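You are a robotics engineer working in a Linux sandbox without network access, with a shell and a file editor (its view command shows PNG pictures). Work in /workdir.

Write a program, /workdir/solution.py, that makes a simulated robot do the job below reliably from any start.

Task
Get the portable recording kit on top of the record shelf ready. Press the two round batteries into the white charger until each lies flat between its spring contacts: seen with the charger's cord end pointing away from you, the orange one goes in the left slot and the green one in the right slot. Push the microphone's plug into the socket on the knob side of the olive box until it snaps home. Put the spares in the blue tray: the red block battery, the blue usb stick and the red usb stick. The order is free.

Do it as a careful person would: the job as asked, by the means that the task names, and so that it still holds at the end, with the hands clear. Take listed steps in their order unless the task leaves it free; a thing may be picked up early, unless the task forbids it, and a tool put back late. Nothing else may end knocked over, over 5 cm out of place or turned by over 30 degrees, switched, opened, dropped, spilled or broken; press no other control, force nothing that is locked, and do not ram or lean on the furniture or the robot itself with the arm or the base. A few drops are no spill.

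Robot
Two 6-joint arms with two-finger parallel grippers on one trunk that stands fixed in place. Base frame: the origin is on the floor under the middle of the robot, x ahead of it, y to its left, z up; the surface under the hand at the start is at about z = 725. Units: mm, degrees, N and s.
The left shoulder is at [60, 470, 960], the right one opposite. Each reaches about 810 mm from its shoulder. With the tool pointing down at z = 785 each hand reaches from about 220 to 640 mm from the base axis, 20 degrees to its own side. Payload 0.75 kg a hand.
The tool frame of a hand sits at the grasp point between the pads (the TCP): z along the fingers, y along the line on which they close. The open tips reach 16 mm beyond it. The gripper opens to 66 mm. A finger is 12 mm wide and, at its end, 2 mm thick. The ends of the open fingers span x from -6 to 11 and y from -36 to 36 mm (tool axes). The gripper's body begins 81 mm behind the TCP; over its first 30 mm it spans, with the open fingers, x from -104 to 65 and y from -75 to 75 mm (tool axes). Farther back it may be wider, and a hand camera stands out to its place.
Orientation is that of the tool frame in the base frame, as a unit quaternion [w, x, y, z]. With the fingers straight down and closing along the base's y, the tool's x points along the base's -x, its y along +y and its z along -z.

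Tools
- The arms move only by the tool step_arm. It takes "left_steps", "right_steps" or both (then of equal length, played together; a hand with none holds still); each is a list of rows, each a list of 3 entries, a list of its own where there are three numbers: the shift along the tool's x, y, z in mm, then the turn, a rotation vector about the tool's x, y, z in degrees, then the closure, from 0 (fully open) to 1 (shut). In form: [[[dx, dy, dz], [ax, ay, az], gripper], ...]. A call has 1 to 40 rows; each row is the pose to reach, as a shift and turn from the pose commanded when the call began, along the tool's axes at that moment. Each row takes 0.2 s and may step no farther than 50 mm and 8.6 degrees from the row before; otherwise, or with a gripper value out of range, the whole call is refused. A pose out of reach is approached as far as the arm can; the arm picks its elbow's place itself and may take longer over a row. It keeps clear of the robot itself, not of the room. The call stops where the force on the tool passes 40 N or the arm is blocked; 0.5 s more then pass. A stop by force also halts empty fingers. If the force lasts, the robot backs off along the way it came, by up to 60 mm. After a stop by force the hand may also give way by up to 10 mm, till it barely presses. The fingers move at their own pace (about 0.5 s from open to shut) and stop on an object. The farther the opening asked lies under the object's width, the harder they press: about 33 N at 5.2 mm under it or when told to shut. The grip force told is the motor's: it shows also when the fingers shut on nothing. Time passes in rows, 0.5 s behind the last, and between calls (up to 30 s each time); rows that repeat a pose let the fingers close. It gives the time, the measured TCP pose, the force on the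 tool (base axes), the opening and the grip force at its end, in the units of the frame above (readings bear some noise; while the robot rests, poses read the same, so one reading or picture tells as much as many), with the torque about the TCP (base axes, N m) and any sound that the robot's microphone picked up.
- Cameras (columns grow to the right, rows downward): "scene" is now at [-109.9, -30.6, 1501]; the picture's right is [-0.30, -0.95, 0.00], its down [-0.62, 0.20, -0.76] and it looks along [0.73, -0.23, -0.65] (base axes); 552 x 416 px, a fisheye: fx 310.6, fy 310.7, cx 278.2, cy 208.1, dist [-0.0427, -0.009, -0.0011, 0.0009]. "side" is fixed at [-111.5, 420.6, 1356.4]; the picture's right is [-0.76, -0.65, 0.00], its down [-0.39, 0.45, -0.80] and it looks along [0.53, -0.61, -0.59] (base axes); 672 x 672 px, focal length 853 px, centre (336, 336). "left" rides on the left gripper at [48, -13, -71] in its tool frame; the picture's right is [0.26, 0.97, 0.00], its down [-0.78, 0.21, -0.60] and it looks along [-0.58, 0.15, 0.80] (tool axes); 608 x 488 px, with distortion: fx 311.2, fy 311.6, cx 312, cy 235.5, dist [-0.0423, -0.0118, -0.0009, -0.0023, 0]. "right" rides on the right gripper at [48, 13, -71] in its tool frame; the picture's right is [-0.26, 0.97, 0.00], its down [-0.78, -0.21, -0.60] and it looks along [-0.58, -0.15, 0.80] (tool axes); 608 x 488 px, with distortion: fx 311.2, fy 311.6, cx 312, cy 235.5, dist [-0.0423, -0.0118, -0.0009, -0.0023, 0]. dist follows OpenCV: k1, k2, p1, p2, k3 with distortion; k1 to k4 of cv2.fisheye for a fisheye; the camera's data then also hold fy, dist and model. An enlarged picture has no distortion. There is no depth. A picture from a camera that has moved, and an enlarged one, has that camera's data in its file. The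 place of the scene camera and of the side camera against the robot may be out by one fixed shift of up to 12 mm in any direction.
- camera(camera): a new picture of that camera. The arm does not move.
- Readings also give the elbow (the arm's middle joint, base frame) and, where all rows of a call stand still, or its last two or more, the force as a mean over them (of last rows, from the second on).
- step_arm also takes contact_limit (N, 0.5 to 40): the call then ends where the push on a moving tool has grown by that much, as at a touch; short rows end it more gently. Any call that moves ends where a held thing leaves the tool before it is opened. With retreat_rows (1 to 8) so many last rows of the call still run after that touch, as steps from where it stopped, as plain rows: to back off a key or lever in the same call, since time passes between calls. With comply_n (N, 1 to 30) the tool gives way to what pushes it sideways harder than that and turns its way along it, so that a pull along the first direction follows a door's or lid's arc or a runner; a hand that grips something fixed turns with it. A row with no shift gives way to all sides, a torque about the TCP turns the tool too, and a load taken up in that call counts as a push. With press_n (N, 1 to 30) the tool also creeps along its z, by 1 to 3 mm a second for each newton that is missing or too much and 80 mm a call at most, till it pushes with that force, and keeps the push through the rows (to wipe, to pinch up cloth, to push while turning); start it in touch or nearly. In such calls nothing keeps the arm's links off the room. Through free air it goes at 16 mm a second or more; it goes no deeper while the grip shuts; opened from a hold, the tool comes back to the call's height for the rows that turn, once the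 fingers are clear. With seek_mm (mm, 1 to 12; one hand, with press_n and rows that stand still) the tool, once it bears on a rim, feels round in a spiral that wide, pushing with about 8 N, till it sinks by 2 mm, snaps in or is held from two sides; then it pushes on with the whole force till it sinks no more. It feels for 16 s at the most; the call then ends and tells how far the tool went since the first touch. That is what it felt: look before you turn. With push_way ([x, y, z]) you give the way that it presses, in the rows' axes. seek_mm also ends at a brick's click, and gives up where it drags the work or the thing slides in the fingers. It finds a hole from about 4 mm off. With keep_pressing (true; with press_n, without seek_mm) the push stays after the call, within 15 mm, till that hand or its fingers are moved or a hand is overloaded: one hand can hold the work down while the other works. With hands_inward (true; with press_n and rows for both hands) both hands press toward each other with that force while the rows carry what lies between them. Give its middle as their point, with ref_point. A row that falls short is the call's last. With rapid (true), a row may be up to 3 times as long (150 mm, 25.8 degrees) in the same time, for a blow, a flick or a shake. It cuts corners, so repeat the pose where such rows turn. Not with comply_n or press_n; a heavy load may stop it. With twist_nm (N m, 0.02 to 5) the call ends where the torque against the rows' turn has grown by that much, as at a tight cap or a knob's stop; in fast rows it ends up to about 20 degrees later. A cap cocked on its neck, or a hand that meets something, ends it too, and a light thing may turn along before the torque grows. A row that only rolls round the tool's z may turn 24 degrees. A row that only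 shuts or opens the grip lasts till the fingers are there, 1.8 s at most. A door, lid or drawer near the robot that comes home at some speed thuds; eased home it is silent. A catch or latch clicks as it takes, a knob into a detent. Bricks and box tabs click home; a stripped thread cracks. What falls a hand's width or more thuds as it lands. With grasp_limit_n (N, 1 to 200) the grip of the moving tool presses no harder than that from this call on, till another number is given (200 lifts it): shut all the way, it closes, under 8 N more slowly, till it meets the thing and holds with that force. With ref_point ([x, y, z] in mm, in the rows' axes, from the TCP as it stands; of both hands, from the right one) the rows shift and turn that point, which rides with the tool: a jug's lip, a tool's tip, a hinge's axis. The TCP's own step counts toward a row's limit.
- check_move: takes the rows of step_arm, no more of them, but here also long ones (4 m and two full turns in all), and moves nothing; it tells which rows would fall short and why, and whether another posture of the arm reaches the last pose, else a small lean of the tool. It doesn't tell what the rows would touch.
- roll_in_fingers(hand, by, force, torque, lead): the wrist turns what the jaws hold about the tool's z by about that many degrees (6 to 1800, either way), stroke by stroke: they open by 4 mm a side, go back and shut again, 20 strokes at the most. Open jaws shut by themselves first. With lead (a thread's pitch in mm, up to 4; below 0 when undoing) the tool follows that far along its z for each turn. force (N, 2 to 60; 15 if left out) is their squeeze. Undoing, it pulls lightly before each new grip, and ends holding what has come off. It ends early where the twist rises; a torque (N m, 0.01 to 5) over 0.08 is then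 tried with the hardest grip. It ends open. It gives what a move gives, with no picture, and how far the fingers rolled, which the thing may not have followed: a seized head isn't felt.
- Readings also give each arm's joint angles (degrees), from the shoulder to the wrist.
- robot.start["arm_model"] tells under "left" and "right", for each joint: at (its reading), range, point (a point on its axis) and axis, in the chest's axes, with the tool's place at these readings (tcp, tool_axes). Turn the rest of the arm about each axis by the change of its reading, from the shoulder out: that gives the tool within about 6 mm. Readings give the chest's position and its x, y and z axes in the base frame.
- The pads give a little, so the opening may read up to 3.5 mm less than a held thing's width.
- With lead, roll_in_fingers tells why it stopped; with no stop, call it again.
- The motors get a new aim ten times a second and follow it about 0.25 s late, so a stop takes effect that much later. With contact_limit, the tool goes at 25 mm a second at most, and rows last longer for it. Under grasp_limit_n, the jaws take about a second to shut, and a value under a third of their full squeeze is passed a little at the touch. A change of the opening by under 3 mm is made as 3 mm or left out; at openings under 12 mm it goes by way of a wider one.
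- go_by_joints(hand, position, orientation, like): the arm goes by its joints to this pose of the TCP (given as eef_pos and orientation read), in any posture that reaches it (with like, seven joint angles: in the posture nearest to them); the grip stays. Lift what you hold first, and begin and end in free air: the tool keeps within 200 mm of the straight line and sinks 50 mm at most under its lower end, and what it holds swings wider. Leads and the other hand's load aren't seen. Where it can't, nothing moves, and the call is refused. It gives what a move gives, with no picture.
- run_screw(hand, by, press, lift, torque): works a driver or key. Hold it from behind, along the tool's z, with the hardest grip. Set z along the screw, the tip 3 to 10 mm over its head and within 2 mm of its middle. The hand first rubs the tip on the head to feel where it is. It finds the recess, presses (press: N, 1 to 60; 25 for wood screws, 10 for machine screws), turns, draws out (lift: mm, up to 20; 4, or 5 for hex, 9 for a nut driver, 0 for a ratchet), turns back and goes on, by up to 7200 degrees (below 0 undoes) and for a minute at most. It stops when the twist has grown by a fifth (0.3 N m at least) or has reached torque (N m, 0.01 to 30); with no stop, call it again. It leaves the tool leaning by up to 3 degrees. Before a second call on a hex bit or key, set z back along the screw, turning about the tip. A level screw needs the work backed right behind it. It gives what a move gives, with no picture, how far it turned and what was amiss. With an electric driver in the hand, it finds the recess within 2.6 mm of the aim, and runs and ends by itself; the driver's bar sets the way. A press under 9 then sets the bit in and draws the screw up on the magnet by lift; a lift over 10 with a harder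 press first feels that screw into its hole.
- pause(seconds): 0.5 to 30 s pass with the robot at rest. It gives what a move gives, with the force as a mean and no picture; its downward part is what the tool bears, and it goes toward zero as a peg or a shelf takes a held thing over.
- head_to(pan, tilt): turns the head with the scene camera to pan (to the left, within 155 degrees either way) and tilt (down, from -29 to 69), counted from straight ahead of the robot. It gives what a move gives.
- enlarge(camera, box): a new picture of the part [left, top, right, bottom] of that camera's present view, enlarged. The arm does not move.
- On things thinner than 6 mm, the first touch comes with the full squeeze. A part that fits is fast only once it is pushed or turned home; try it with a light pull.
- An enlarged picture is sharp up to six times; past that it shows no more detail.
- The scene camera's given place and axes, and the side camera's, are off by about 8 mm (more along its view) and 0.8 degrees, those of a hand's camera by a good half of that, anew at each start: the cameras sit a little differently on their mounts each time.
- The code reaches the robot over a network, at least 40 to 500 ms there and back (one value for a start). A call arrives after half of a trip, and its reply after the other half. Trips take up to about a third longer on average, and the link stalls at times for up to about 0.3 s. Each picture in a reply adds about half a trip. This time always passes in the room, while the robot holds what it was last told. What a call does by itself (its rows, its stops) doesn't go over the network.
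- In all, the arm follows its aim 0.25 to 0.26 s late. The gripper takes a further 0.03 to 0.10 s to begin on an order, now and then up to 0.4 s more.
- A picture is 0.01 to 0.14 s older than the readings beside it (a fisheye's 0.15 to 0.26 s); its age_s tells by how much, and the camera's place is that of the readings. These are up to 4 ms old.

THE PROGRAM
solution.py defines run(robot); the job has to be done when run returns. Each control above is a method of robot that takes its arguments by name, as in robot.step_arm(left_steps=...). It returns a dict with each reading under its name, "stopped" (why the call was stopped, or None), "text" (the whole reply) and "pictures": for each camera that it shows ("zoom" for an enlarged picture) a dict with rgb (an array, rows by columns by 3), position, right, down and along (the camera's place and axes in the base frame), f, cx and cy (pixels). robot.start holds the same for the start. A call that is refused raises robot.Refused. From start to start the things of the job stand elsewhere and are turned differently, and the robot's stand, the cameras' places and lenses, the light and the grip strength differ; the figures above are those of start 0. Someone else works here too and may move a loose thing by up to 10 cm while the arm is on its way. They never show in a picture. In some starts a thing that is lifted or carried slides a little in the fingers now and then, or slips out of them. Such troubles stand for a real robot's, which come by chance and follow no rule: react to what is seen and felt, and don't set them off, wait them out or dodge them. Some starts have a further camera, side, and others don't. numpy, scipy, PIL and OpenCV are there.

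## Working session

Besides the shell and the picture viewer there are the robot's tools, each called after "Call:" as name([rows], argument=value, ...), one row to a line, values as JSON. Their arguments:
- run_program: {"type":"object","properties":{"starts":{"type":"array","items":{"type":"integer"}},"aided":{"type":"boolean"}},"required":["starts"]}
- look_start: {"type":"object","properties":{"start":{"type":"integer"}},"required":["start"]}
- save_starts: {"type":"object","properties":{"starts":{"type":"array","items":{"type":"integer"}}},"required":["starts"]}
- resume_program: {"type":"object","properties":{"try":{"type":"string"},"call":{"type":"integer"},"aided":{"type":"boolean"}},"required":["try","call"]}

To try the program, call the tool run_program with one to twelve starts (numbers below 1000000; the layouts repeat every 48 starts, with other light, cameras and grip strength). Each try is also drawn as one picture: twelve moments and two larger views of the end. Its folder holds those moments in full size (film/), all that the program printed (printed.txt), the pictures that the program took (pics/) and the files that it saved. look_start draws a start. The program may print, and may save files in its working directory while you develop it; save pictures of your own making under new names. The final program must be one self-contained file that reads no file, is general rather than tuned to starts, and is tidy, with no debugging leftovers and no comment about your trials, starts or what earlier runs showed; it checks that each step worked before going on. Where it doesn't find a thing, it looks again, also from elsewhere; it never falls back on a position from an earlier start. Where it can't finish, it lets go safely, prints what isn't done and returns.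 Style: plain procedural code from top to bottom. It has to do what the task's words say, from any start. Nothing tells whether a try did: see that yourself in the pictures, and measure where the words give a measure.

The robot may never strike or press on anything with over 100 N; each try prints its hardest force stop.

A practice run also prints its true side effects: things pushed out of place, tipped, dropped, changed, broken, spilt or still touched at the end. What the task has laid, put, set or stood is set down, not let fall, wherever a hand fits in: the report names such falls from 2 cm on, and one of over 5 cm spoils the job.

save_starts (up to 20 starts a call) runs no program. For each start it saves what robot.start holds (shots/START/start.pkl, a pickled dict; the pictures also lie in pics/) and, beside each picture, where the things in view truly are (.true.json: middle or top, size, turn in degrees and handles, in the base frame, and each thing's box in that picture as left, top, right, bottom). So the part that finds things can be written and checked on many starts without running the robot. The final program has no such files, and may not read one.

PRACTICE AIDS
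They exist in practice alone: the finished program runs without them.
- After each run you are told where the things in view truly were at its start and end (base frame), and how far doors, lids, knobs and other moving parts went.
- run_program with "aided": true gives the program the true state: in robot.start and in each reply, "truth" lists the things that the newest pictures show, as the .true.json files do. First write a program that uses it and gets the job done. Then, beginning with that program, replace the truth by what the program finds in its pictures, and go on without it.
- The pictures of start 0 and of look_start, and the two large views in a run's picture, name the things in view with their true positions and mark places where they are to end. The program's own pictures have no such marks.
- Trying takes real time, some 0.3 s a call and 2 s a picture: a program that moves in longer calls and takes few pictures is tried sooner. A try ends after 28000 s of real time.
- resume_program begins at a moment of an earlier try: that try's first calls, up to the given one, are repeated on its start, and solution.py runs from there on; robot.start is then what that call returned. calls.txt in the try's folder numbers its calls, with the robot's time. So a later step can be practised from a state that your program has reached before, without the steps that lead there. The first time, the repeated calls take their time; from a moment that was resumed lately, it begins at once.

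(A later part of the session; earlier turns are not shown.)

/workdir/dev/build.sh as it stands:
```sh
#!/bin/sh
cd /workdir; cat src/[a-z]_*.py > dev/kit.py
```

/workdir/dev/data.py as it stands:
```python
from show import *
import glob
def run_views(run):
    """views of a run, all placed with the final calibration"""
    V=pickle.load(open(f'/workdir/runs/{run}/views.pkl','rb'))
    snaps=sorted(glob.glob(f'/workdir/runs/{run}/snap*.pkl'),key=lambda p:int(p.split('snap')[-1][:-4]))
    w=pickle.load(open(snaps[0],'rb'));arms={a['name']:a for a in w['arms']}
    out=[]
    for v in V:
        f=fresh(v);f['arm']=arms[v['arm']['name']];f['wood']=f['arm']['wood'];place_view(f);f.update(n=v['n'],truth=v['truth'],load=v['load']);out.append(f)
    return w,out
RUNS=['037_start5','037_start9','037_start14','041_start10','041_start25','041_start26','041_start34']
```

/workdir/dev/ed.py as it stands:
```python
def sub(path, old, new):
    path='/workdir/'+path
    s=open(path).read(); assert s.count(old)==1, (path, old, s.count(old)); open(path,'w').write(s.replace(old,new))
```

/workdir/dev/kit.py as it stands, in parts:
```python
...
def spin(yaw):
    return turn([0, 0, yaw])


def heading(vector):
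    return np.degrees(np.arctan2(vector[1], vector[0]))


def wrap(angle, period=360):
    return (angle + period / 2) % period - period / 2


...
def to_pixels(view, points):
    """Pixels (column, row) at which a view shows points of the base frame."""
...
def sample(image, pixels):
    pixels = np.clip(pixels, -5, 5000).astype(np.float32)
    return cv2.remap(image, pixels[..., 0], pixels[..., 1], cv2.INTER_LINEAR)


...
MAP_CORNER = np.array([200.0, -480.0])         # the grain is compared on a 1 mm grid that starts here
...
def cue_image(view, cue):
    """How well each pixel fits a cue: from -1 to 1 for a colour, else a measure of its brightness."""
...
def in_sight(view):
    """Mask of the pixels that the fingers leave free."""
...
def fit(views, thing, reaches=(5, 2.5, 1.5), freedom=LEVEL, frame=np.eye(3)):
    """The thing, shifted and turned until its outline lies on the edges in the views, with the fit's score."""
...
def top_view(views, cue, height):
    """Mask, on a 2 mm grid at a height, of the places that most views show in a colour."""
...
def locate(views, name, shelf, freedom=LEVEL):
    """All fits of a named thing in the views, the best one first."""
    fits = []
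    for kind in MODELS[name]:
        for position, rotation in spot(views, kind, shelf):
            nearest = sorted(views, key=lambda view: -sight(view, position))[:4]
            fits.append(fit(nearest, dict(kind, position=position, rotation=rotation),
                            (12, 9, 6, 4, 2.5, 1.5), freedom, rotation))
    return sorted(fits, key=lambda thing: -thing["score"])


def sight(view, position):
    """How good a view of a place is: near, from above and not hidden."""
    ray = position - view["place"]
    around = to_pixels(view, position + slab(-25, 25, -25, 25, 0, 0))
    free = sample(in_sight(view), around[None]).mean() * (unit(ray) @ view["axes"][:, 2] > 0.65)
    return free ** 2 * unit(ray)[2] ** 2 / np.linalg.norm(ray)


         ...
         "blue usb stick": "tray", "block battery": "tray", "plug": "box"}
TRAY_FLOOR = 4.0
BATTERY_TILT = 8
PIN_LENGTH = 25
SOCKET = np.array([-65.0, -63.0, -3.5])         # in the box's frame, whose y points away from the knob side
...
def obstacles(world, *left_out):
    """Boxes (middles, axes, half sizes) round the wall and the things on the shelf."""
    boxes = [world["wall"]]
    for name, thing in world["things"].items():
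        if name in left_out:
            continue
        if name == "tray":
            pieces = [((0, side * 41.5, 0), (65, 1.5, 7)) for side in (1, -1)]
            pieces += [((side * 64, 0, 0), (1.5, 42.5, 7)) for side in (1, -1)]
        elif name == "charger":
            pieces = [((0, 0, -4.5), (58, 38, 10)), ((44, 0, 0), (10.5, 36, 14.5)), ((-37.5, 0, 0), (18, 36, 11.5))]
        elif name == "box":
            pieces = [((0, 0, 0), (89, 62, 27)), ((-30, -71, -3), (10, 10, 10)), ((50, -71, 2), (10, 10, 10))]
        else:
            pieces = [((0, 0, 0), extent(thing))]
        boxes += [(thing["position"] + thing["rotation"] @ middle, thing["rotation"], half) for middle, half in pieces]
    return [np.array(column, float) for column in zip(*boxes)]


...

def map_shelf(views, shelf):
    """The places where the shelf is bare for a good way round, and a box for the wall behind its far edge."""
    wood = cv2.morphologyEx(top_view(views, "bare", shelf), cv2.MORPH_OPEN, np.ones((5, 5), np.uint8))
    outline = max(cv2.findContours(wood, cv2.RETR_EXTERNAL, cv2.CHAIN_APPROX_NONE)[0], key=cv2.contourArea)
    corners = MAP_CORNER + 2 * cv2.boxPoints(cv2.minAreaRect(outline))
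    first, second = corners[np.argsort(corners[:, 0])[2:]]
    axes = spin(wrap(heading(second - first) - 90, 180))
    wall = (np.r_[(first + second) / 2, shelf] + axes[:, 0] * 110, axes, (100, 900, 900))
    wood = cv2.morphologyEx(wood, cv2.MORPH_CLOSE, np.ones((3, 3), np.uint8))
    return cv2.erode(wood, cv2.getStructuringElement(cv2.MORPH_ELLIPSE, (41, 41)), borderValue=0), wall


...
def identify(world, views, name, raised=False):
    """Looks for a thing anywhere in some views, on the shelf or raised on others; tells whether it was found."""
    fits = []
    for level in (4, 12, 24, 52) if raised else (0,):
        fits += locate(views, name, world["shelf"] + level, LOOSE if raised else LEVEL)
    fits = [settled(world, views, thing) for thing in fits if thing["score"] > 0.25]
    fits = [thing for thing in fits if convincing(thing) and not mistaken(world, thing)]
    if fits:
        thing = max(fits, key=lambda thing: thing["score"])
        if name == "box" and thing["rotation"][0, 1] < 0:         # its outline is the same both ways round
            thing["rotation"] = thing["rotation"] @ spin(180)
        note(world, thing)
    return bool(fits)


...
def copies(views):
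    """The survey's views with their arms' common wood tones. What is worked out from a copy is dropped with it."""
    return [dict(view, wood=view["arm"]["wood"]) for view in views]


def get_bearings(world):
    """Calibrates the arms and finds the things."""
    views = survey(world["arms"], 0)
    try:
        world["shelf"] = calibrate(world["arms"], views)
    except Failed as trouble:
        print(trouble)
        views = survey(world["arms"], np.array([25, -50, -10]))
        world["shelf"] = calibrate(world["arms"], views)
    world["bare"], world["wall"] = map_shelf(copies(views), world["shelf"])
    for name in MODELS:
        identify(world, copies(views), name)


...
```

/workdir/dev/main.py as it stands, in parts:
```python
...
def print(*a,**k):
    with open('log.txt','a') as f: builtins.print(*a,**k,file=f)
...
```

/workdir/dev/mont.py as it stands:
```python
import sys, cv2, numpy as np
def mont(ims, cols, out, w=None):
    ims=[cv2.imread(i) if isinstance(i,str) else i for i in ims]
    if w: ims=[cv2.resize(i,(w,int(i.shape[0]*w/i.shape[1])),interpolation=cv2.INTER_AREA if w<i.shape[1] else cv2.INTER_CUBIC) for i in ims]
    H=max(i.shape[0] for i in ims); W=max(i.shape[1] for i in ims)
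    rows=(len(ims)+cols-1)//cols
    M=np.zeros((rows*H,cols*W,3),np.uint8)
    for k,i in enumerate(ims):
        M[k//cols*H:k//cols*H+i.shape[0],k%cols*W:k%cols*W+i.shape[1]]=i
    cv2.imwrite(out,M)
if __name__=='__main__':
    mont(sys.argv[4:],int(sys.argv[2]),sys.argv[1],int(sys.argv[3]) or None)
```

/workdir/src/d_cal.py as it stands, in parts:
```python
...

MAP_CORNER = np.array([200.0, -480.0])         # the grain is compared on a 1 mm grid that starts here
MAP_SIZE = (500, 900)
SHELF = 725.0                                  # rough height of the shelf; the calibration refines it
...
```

View /workdir/runs/047_start27/film.png

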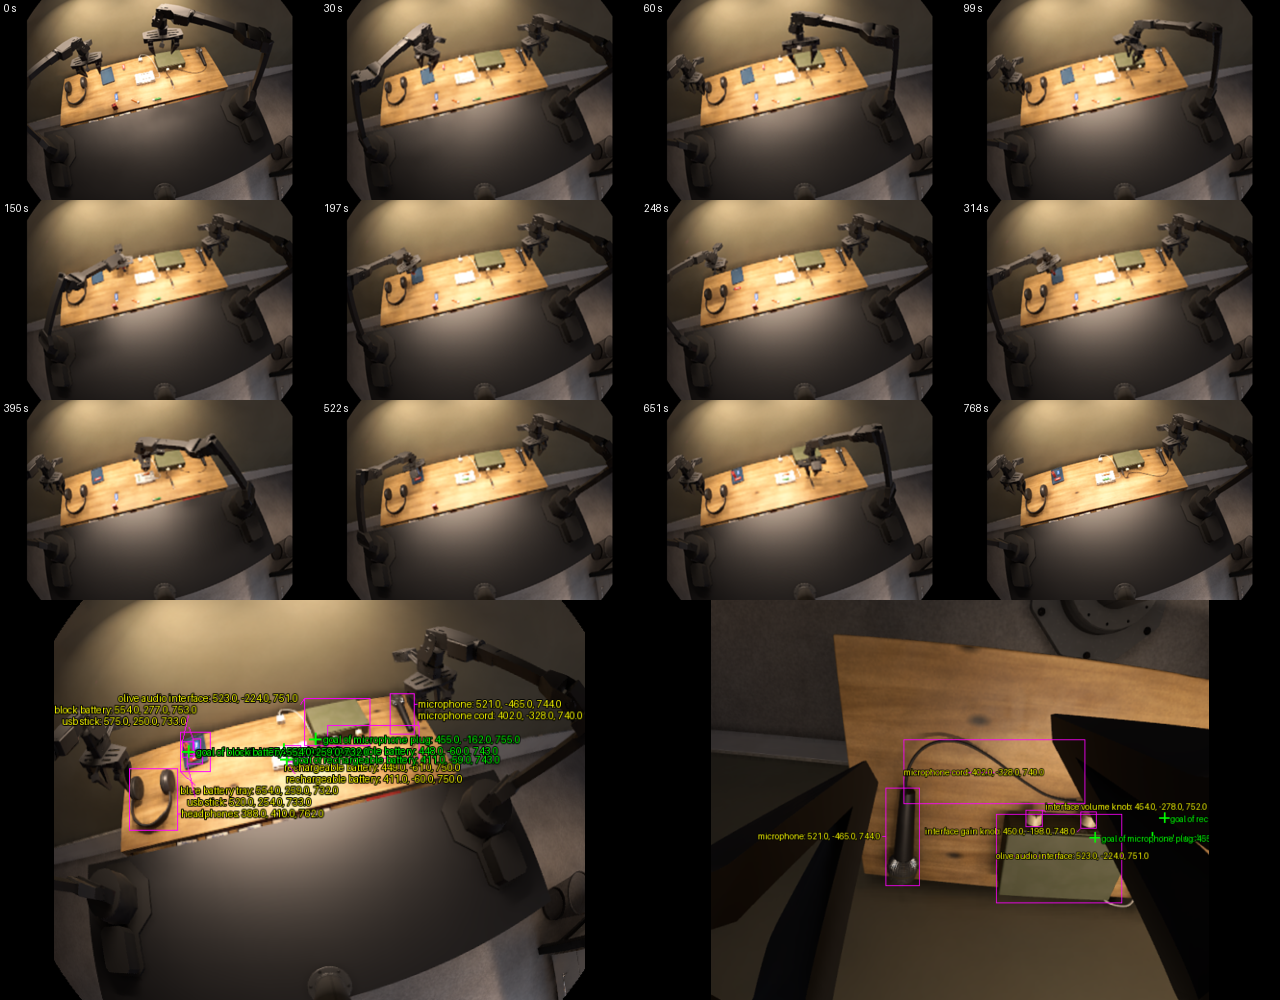

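```bash
cd /workdir && cat dev/show.py | head -60; python3 - <<'EOF'
import json,glob
for f in glob.glob('/workdir/shots/6/pics/*.true.json')+glob.glob('/workdir/shots/26/pics/*.true.json'):
    d=json.load(open(f))
    for t in (d if isinstance(d,list) else d.get('things',[])):
        if t['name'] in('headphones','microphone','charger mains plug'): print(t)
EOF
```

```text
import sys,pickle
sys.path.insert(0,'/workdir/dev')
from kit import *
from scipy.optimize import least_squares
from mont import mont
np.set_printoptions(precision=2,suppress=True,linewidth=200)
def fresh(v): return {k:v[k] for k in ('rgb','gap','lens','focal','centre','q','tcp','tool','place','axes','arm','tag','wood') if k in v}
def draw(v,things=(),gamma=.7,mask=True,s=1):
    im=np.clip(255*(v['rgb'][...,::-1]/255.)**gamma,0,255).astype(np.uint8)
    im=cv2.resize(im,None,fx=s,fy=s,interpolation=cv2.INTER_CUBIC)
    if mask:
        cs=cv2.findContours((in_sight(v)<.5).astype(np.uint8),cv2.RETR_LIST,cv2.CHAIN_APPROX_NONE)[0]
        cv2.drawContours(im,[c*s for c in cs],-1,(0,0,255),1)
    for t in things:
        for cue,shape in t['parts']:
            P=part_outline(v,t,shape,1.5)[0]
            P=P[unit(P-v['place'])@v['axes'][:,2]>.58]
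            for p in (to_pixels(v,P)+.5)*s-.5:
                if abs(p).max()<5000: cv2.circle(im,(int(p[0]*8),int(p[1]*8)),4,(255,0,255),-1,cv2.LINE_AA,3)
    return im
def true_of(tr,name):
    pick=lambda k:[t for t in tr if k in t['name']]
    if name in('orange battery','green battery'): return pick('rechargeable')
    return pick({'blue usb stick':'usb','red usb stick':'usb','tray':'tray','charger':'battery charger','box':'olive','plug':'microphone plug'}.get(name,name))
def err(t,tr):
    L=true_of(tr,t['name'])
    if not L: return None
    T=min(L,key=lambda a:np.linalg.norm(a['centre']-t['position']))
    off={'blue usb stick':90,'red usb stick':90,'plug':90,'charger':90}.get(t['name'],0)
    per=360 if t['name'] in('orange battery','green battery','plug','charger') else 180
    return np.r_[t['position']-T['centre'],wrap(heading(t['rotation'][:,0])-T['yaw']-off,per)]
{'name': 'headphones', 'centre': [450.0, 460.0, 762.0], 'size': [165.0, 183.0, 73.0], 'yaw': 90.0, 'tilt': 0, 'foot_top_z': [725.0, 798.0], 'handles': [[365.0, 460.0, 742.0]], 'box': [363, 151, 495, 245]}
{'name': 'headphones', 'centre': [450.0, 460.0, 762.0], 'size': [165.0, 183.0, 73.0], 'yaw': 90.0, 'tilt': 0, 'foot_top_z': [725.0, 798.0], 'handles': [[365.0, 460.0, 742.0]], 'box': [217, 54, 277, 106]}
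{'name': 'headphones', 'centre': [450.0, 460.0, 762.0], 'size': [165.0, 183.0, 73.0], 'yaw': 90.0, 'tilt': 0, 'foot_top_z': [725.0, 798.0], 'handles': [[365.0, 460.0, 742.0]], 'box': [641, 136, 653, 179]}
{'name': 'headphones', 'centre': [450.0, 460.0, 762.0], 'size': [165.0, 183.0, 73.0], 'yaw': 90.0, 'tilt': 0, 'foot_top_z': [725.0, 798.0], 'handles': [[365.0, 460.0, 742.0]], 'box': [333, -33, 531, 192]}
```

```bash
cd /workdir && cat > dev/t41.py <<'EOF'
import sys;sys.path.insert(0,'/workdir/dev')
import kit
from data import *
runs=[d.split('/')[-2] for d in sorted(glob.glob('/workdir/runs/04[3-7]_*/views.pkl'))]
tiles=[]
for r in runs:
    w,V=run_views(r);V=V[:22]
    fits=kit.locate(V,'plug',w['shelf'])
    t=w['things']['plug']
    print(r,[(round(f['score'],2),round(heading(f['rotation'][:,0]))) for f in fits[:4]])
    if r[-2:] in('22','20','13','21'):
        for v in sorted(V,key=lambda v:-kit.sight(v,t['position']))[:4]:
            c=to_pixels(v,t['position']).astype(int);im=cv2.copyMakeBorder(v['rgb'],100,100,100,100,0)[c[1]:c[1]+200,c[0]:c[0]+200]
            tiles.append(cv2.resize(im[...,::-1],(300,300),interpolation=cv2.INTER_CUBIC))
cv2.imwrite('/workdir/view/plugs.png',np.vstack([np.hstack(tiles[i:i+4]) for i in range(0,16,4)]))
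EOF
python3 dev/t41.py
```

```text
043_start10 [(np.float64(0.58), -179), (np.float64(0.41), 0), (np.float64(0.35), -113), (np.float64(0.35), 97)]
043_start15 [(np.float64(0.48), -178), (np.float64(0.38), 0), (np.float64(0.35), 98), (np.float64(0.31), -106)]
043_start26 [(np.float64(0.53), -180), (np.float64(0.42), -1), (np.float64(0.37), -113), (np.float64(0.28), 96)]
043_start6 [(np.float64(0.48), -179), (np.float64(0.44), -2), (np.float64(0.32), 97), (np.float64(0.29), -106)]
045_start11 [(np.float64(0.58), 177), (np.float64(0.54), 0), (np.float64(0.38), 97), (np.float64(0.34), -104)]
045_start12 [(np.float64(0.48), 177), (np.float64(0.4), -3), (np.float64(0.34), 99), (np.float64(0.29), -84)]
045_start13 [(np.float64(0.62), 179), (np.float64(0.51), 1), (np.float64(0.35), 98), (np.float64(0.26), -96)]
045_start16 [(np.float64(0.56), 178), (np.float64(0.4), 4), (np.float64(0.32), 96), (np.float64(0.29), -110)]
045_start3 [(np.float64(0.55), 180), (np.float64(0.42), 1), (np.float64(0.34), -115), (np.float64(0.33), 98)]
045_start4 [(np.float64(0.49), -178), (np.float64(0.45), -1), (np.float64(0.35), 98), (np.float64(0.27), -98)]
045_start7 [(np.float64(0.52), 177), (np.float64(0.45), -3), (np.float64(0.31), -68), (np.float64(0.25), 156)]
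045_start8 [(np.float64(0.5), 179), (np.float64(0.36), 2), (np.float64(0.17), 132), (np.float64(0.16), -35)]
046_start19 [(np.float64(0.6), 178), (np.float64(0.53), 1), (np.float64(0.35), 97), (np.float64(0.27), -98)]
046_start24 [(np.float64(0.52), -178), (np.float64(0.45), 4), (np.float64(0.4), -109), (np.float64(0.33), 97)]
046_start29 [(np.float64(0.48), 179), (np.float64(0.41), -3), (np.float64(0.2), 22), (np.float64(0.2), -163)]
046_start30 [(np.float64(0.51), -178), (np.float64(0.41), -1), (np.float64(0.36), -109), (np.float64(0.34), 97)]
047_start17 [(np.float64(0.55), 178), (np.float64(0.47), 1), (np.float64(0.27), 106), (np.float64(0.2), -33)]
047_start18 [(np.float64(0.51), -180), (np.float64(0.41), 1), (np.float64(0.32), 97), (np.float64(0.27), -97)]
047_start20 [(np.float64(0.47), -180), (np.float64(0.4), 0), (np.float64(0.37), -108), (np.float64(0.34), 97)]
047_start21 [(np.float64(0.48), -179), (np.float64(0.34), 97), (np.float64(0.33), -2), (np.float64(0.31), -109)]
047_start22 [(np.float64(0.52), 1), (np.float64(0.51), 177), (np.float64(0.42), -103), (np.float64(0.41), 98)]
047_start23 [(np.float64(0.52), -177), (np.float64(0.43), -1), (np.float64(0.34), 98), (np.float64(0.32), -106)]
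047_start27 [(np.float64(0.45), 178), (np.float64(0.45), 0), (np.float64(0.28), 107), (np.float64(0.2), -17)]
047_start28 [(np.float64(0.55), 178), (np.float64(0.41), 1), (np.float64(0.31), 98), (np.float64(0.27), -103)]
047_start31 [(np.float64(0.47), -179), (np.float64(0.46), 2), (np.float64(0.23), 110), (np.float64(0.16), -59)]
047_start32 [(np.float64(0.48), 180), (np.float64(0.35), -2), (np.float64(0.35), -113), (np.float64(0.27), 96)]
```

View /workdir/view/plugs.png

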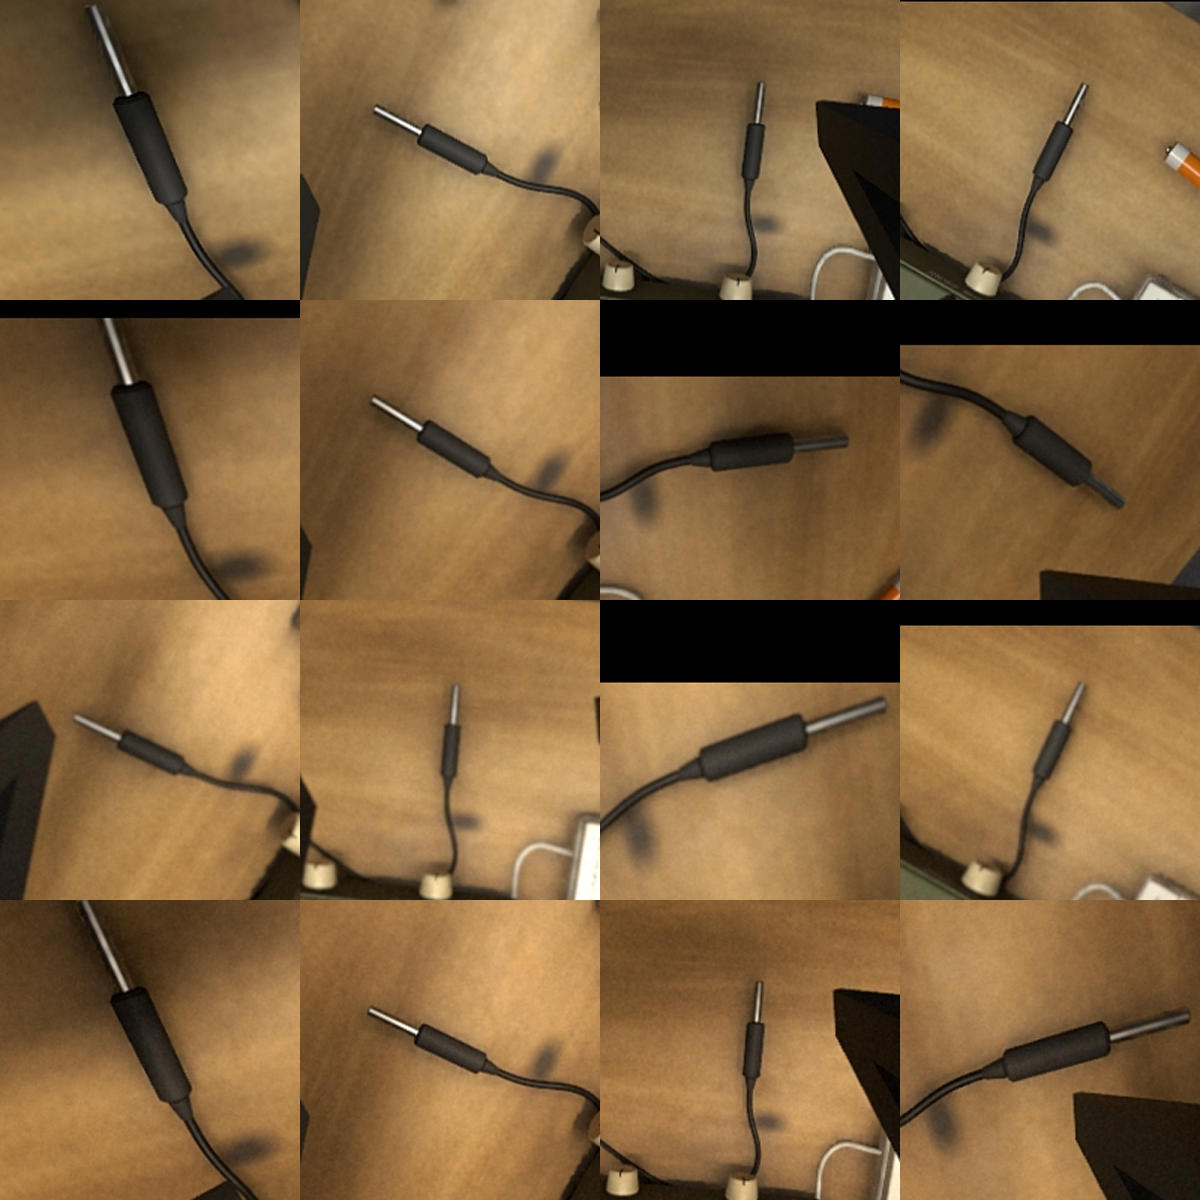

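```bash
cd /workdir/dev && python3 - <<'EOF'
from ed import sub
sub('src/e_see.py','''def sight(view, position):''','''def cord_beyond(views, plug):
    """From 0 to 1, how clearly a cord runs on beyond the pin of a fitted plug, which is then back to front."""
    angles, radii = np.meshgrid(np.radians(np.arange(-35, 36)), [30, 32, 34, 36])
    fan = np.stack([18 + radii * np.cos(angles), radii * np.sin(angles), np.full(radii.shape, -3)], -1)
    fan = fan @ plug["rotation"].T + plug["position"]
    return np.mean([sample(cue_image(view, "grey") * in_sight(view), to_pixels(view, fan)).max(1) > 0.1
                    for view in best_views(views, fan[1, 35])])


def best_views(views, position):
    return sorted(views, key=lambda view: -sight(view, position))[:4]


def sight(view, position):''')
sub('src/e_see.py','''            nearest = sorted(views, key=lambda view: -sight(view, position))[:4]
            fits.append(fit(nearest, dict(kind, position=position, rotation=rotation),
''','''            fits.append(fit(best_views(views, position), dict(kind, position=position, rotation=rotation),
''')
sub('src/g_act.py','''        thing = max(fits, key=lambda thing: thing["score"])
        if name == "box"''','''        thing = max(fits, key=lambda thing: thing["score"] - (0.3 * cord_beyond(views, thing) if name == "plug" else 0))
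        if name == "box"''')
EOF
cd /workdir && sh dev/build.sh && cat > dev/t41.py <<'EOF'
import sys;sys.path.insert(0,'/workdir/dev')
import kit
from data import *
runs=[d.split('/')[-2] for d in sorted(glob.glob('/workdir/runs/04[3-7]_*/views.pkl'))]
tiles=[]
for r in runs:
    w,V=run_views(r);V=V[:22]
    fits=kit.locate(V,'plug',w['shelf'])
    print(r,' '.join('%.2f/%d/%.2f'%(f['score'],heading(f['rotation'][:,0]),kit.cord_beyond(V,f)) for f in fits[:4]))
EOF
python3 dev/t41.py
cat > dev/t42.py <<'EOF'
import sys;sys.path.insert(0,'/workdir/dev')
import kit
from data import *
kit.MAP_CORNER[:]=[200,-620];kit.MAP_SIZE=(500,1240)
tiles=[]
for r in ['047_start27','043_start6','047_start32','046_start24']:
    w,V=run_views(r);V=V[:22]
    m=[kit.top_view(V,'black',w['shelf']+h)*255 for h in (10,40,70)]
    im=np.dstack(m);b=kit.top_view(V,'bare',w['shelf'])
    im[(b>0)&(im.max(-1)==0)]=60
    tiles.append(im)
cv2.imwrite('/workdir/view/black.png',np.hstack(tiles))
w,V=run_views('047_start27')
cv2.imwrite('/workdir/view/left.png',np.vstack([np.hstack([cv2.resize(V[j]['rgb'][...,::-1],(304,244)) for j in range(i,i+4)]) for i in (0,4,8)]))
EOF
python3 dev/t42.py
```

```text
043_start10 0.58/-178/0.00 0.41/0/1.00 0.35/-112/1.00 0.35/96/0.75
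043_start15 0.48/-178/0.00 0.38/0/1.00 0.35/98/1.00 0.31/-105/1.00
043_start26 0.53/-179/0.00 0.42/0/1.00 0.37/-113/1.00 0.28/95/1.00
043_start6 0.48/-179/0.00 0.44/-1/1.00 0.32/96/1.00 0.29/-106/1.00
045_start11 0.58/176/0.00 0.54/0/1.00 0.38/96/1.00 0.34/-104/1.00
045_start12 0.48/176/0.00 0.40/-2/1.00 0.34/98/1.00 0.29/-83/1.00
045_start13 0.62/179/0.00 0.51/0/1.00 0.35/97/1.00 0.26/-95/1.00
045_start16 0.56/178/0.00 0.40/3/1.00 0.32/96/1.00 0.29/-109/1.00
045_start3 0.55/179/0.00 0.42/0/1.00 0.34/-114/1.00 0.33/98/1.00
045_start4 0.49/-177/0.00 0.45/-1/1.00 0.35/97/1.00 0.27/-98/1.00
045_start7 0.52/176/0.00 0.45/-2/1.00 0.31/-67/0.25 0.25/155/0.00
045_start8 0.50/178/0.00 0.36/1/1.00 0.17/131/1.00 0.16/-35/1.00
046_start19 0.60/177/0.00 0.53/0/1.00 0.35/96/1.00 0.27/-98/1.00
046_start24 0.52/-177/0.00 0.45/4/1.00 0.40/-108/1.00 0.33/96/1.00
046_start29 0.48/179/0.00 0.41/-2/1.00 0.20/21/0.88 0.20/-162/0.75
046_start30 0.51/-177/0.00 0.41/-1/1.00 0.36/-108/1.00 0.34/97/1.00
047_start17 0.55/178/0.00 0.47/1/1.00 0.27/106/0.94 0.20/-32/0.50
047_start18 0.51/-179/0.00 0.41/1/1.00 0.32/97/1.00 0.27/-97/1.00
047_start20 0.47/-179/0.00 0.40/0/1.00 0.37/-107/1.00 0.34/96/1.00
047_start21 0.48/-178/0.00 0.34/97/1.00 0.33/-1/0.94 0.31/-108/1.00
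047_start22 0.52/0/1.00 0.51/177/0.00 0.42/-102/1.00 0.41/98/1.00
047_start23 0.52/-177/0.00 0.43/-1/1.00 0.34/98/1.00 0.32/-106/1.00
047_start27 0.45/177/0.00 0.45/0/1.00 0.28/107/1.00 0.20/-17/1.00
047_start28 0.55/178/0.00 0.41/1/1.00 0.31/98/1.00 0.27/-102/1.00
047_start31 0.47/-178/0.00 0.46/1/0.94 0.23/110/0.88 0.16/-58/0.75
047_start32 0.48/179/0.00 0.35/-2/1.00 0.35/-112/1.00 0.27/95/1.00
```

View /workdir/view/black.png

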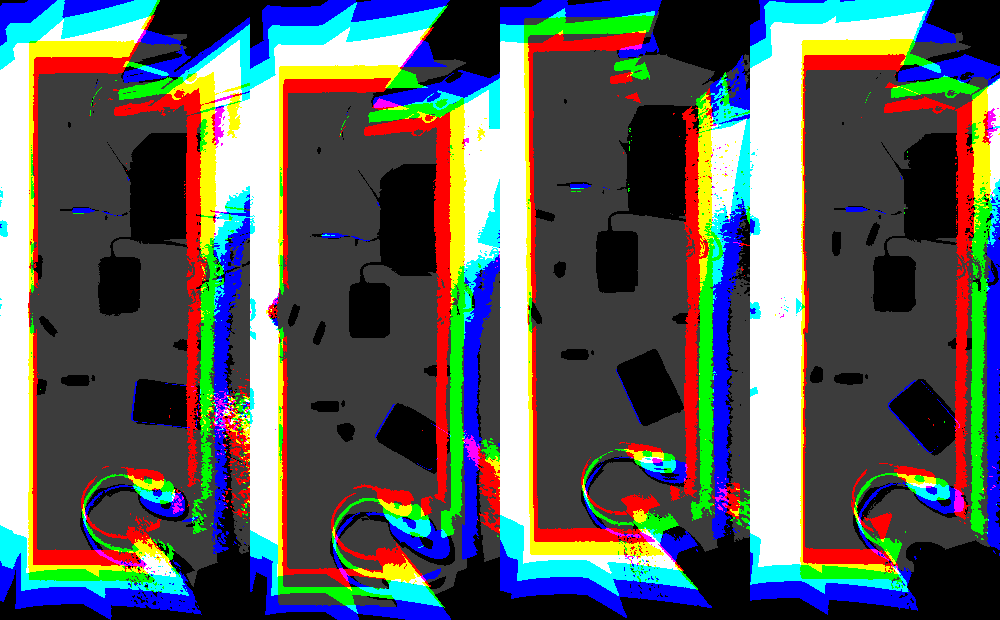

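View /workdir/view/left.png

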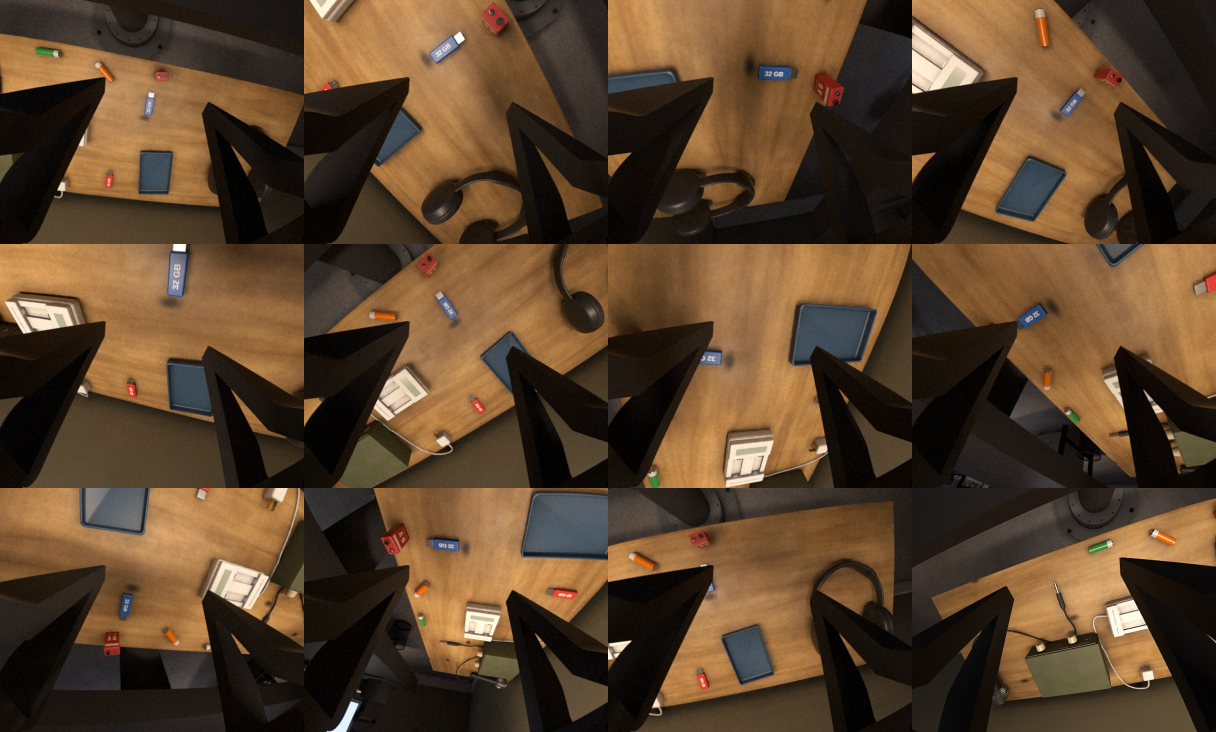

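```bash
cd /workdir/dev && python3 - <<'EOF'
from ed import sub
sub('src/d_cal.py','''MAP_CORNER = np.array([200.0, -480.0]) ''','''MAP_CORNER = np.array([200.0, -540.0]) ''')
sub('src/d_cal.py','''MAP_SIZE = (500, 900)''','''MAP_SIZE = (500, 1080)''')
sub('src/f_plan.py','''def map_shelf(views, shelf):
    """The places where the shelf is bare for a good way round, and a box for the wall behind its far edge."""
    wood = cv2.morphologyEx(top_view(views, "bare", shelf), cv2.MORPH_OPEN, np.ones((5, 5), np.uint8))
    outline = max(cv2.findContours(wood, cv2.RETR_EXTERNAL, cv2.CHAIN_APPROX_NONE)[0], key=cv2.contourArea)
    corners = MAP_CORNER + 2 * cv2.boxPoints(cv2.minAreaRect(outline))
    first, second = corners[np.argsort(corners[:, 0])[2:]]
    axes = spin(wrap(heading(second - first) - 90, 180))
    wall = (np.r_[(first + second) / 2, shelf] + axes[:, 0] * 110, axes, (100, 900, 900))
    wood = cv2.morphologyEx(wood, cv2.MORPH_CLOSE, np.ones((3, 3), np.uint8))
    return cv2.erode(wood, cv2.getStructuringElement(cv2.MORPH_ELLIPSE, (41, 41)), borderValue=0), wall
''','''def map_shelf(world, views):
    """Notes where the shelf is bare for a good way round, the wall behind its far edge, and what else stands on it."""
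    wood = cv2.morphologyEx(top_view(views, "bare", world["shelf"]), cv2.MORPH_OPEN, np.ones((5, 5), np.uint8))
    outline = max(cv2.findContours(wood, cv2.RETR_EXTERNAL, cv2.CHAIN_APPROX_NONE)[0], key=cv2.contourArea)
    middle, sides, angle = cv2.minAreaRect(outline)
    corners = MAP_CORNER + 2 * cv2.boxPoints((middle, sides, angle))
    first, second = corners[np.argsort(corners[:, 0])[2:]]
    axes = spin(wrap(heading(second - first) - 90, 180))
    world["wall"] = (np.r_[(first + second) / 2, world["shelf"]] + axes[:, 0] * 110, axes, (100, 900, 900))
    inner = cv2.boxPoints((middle, (sides[0] - 45, sides[1] - 45), angle)).astype(np.int32)
    world["clutter"] = dark_clutter(views, cv2.fillPoly(np.zeros_like(wood), [inner], 1), world["shelf"])
    wood = cv2.morphologyEx(wood, cv2.MORPH_CLOSE, np.ones((3, 3), np.uint8))
    world["bare"] = cv2.erode(wood, cv2.getStructuringElement(cv2.MORPH_ELLIPSE, (41, 41)), borderValue=0)


def dark_clutter(views, region, shelf):
    """Boxes, strip by strip, round the tall black things in a region of the map: headphones and microphone."""
    half = CLUTTER_HEIGHT / 2
    mask = cv2.morphologyEx(top_view(views, "black", shelf + half) * region, cv2.MORPH_CLOSE, np.ones((5, 5), np.uint8))
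    count, labels = cv2.connectedComponents(mask)
    boxes = []
    for label in range(1, count):
        points = MAP_CORNER + 2 * np.argwhere(labels == label)[:, ::-1]
        if len(points) > 200:
            for strip in np.unique(points[:, 0] // 36):
                inside = points[points[:, 0] // 36 == strip]
                low, high = inside.min(0), inside.max(0)
                boxes.append((np.r_[(low + high) / 2, shelf + half], np.eye(3), np.r_[(high - low) / 2 + 1, half]))
    return boxes
''')
sub('src/f_plan.py','''    boxes = [world["wall"]]
''','''    boxes = [world["wall"]] + world["clutter"]
''')
sub('src/f_plan.py','''TRAY_FLOOR = 4.0
''','''TRAY_FLOOR = 4.0
CLUTTER_HEIGHT = 76
''')
sub('src/i_run.py','''    world["bare"], world["wall"] = map_shelf(copies(views), world["shelf"])
''','''    map_shelf(world, copies(views))
''')
EOF
cd /workdir && sh dev/build.sh && cat > dev/t42.py <<'EOF'
import sys;sys.path.insert(0,'/workdir/dev')
import kit
from data import *
runs=[d.split('/')[-2] for d in sorted(glob.glob('/workdir/runs/04[3-7]_*/views.pkl'))]
tiles=[]
for r in runs:
    w,V=run_views(r);V=V[:22];old=w['wall'];T=[t for v in V for t in v['truth'] if t['name']=='headphones']
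    kit.map_shelf(w,V)
    im=np.dstack([kit.top_view(V,'bare',w['shelf'])*80]*3)
    im[kit.top_view(V,'black',w['shelf']+38)>0]=(255,255,255)
    for m,R,h in w['clutter']:
        a,b=((m[:2]-h[:2]-MAP_CORNER)/2).astype(int),((m[:2]+h[:2]-MAP_CORNER)/2).astype(int);cv2.rectangle(im,tuple(a.tolist()),tuple(b.tolist()),(0,0,255),1)
    if T:
        m=np.array(T[0]['centre']);h=np.array([91.5,82.5]);a,b=((m[:2]-h[:2]-MAP_CORNER)/2).astype(int),((m[:2]+h[:2]-MAP_CORNER)/2).astype(int);cv2.rectangle(im,tuple(a.tolist()),tuple(b.tolist()),(0,255,0),1)
    tiles.append(cv2.resize(im,None,fx=.62,fy=.62,interpolation=cv2.INTER_AREA))
    print(r,len(w['clutter']),'%.1f'%((w['wall'][0]-old[0])@old[1][:,0]),'%.1f %.1f'%(heading(w['wall'][1][:,0]),heading(old[1][:,0])),end=' | ')
tiles.append(tiles[0]*0)
cv2.imwrite('/workdir/view/black.png',np.vstack([np.hstack(tiles[i:i+9]) for i in (0,9,18)]))
EOF
python3 dev/t42.py
```

```text
043_start10 10 -0.0 -0.2 -0.2 | 043_start15 12 0.0 0.4 0.4 | 043_start26 11 0.3 -0.3 -0.3 | 043_start6 11 0.0 0.0 0.0 | 045_start11 11 -0.0 -0.3 -0.3 | 045_start12 14 -0.0 -0.8 -0.8 | 045_start13 12 0.0 0.5 0.5 | 045_start16 10 -0.3 -0.4 0.0 | 045_start3 11 -0.0 0.2 0.2 | 045_start4 12 0.0 0.4 0.4 | 045_start7 15 -0.0 -0.7 -0.7 | 045_start8 9 0.0 0.2 0.2 | 046_start19 15 0.0 0.0 0.0 | 046_start24 11 0.0 0.0 0.0 | 046_start29 11 -0.0 -0.4 -0.4 | 046_start30 11 0.0 0.0 0.0 | 047_start17 10 -0.0 0.8 0.8 | 047_start18 12 0.2 -0.1 0.0 | 047_start20 11 -0.4 -0.1 0.0 | 047_start21 11 -0.0 -0.5 -0.5 | 047_start22 13 0.0 0.0 0.0 | 047_start23 11 0.0 0.0 0.0 | 047_start27 11 0.0 0.0 0.0 | 047_start28 10 0.0 0.6 0.6 | 047_start31 11 -0.0 1.2 1.2 | 047_start32 9 0.0 -0.7 -0.7 | 
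```

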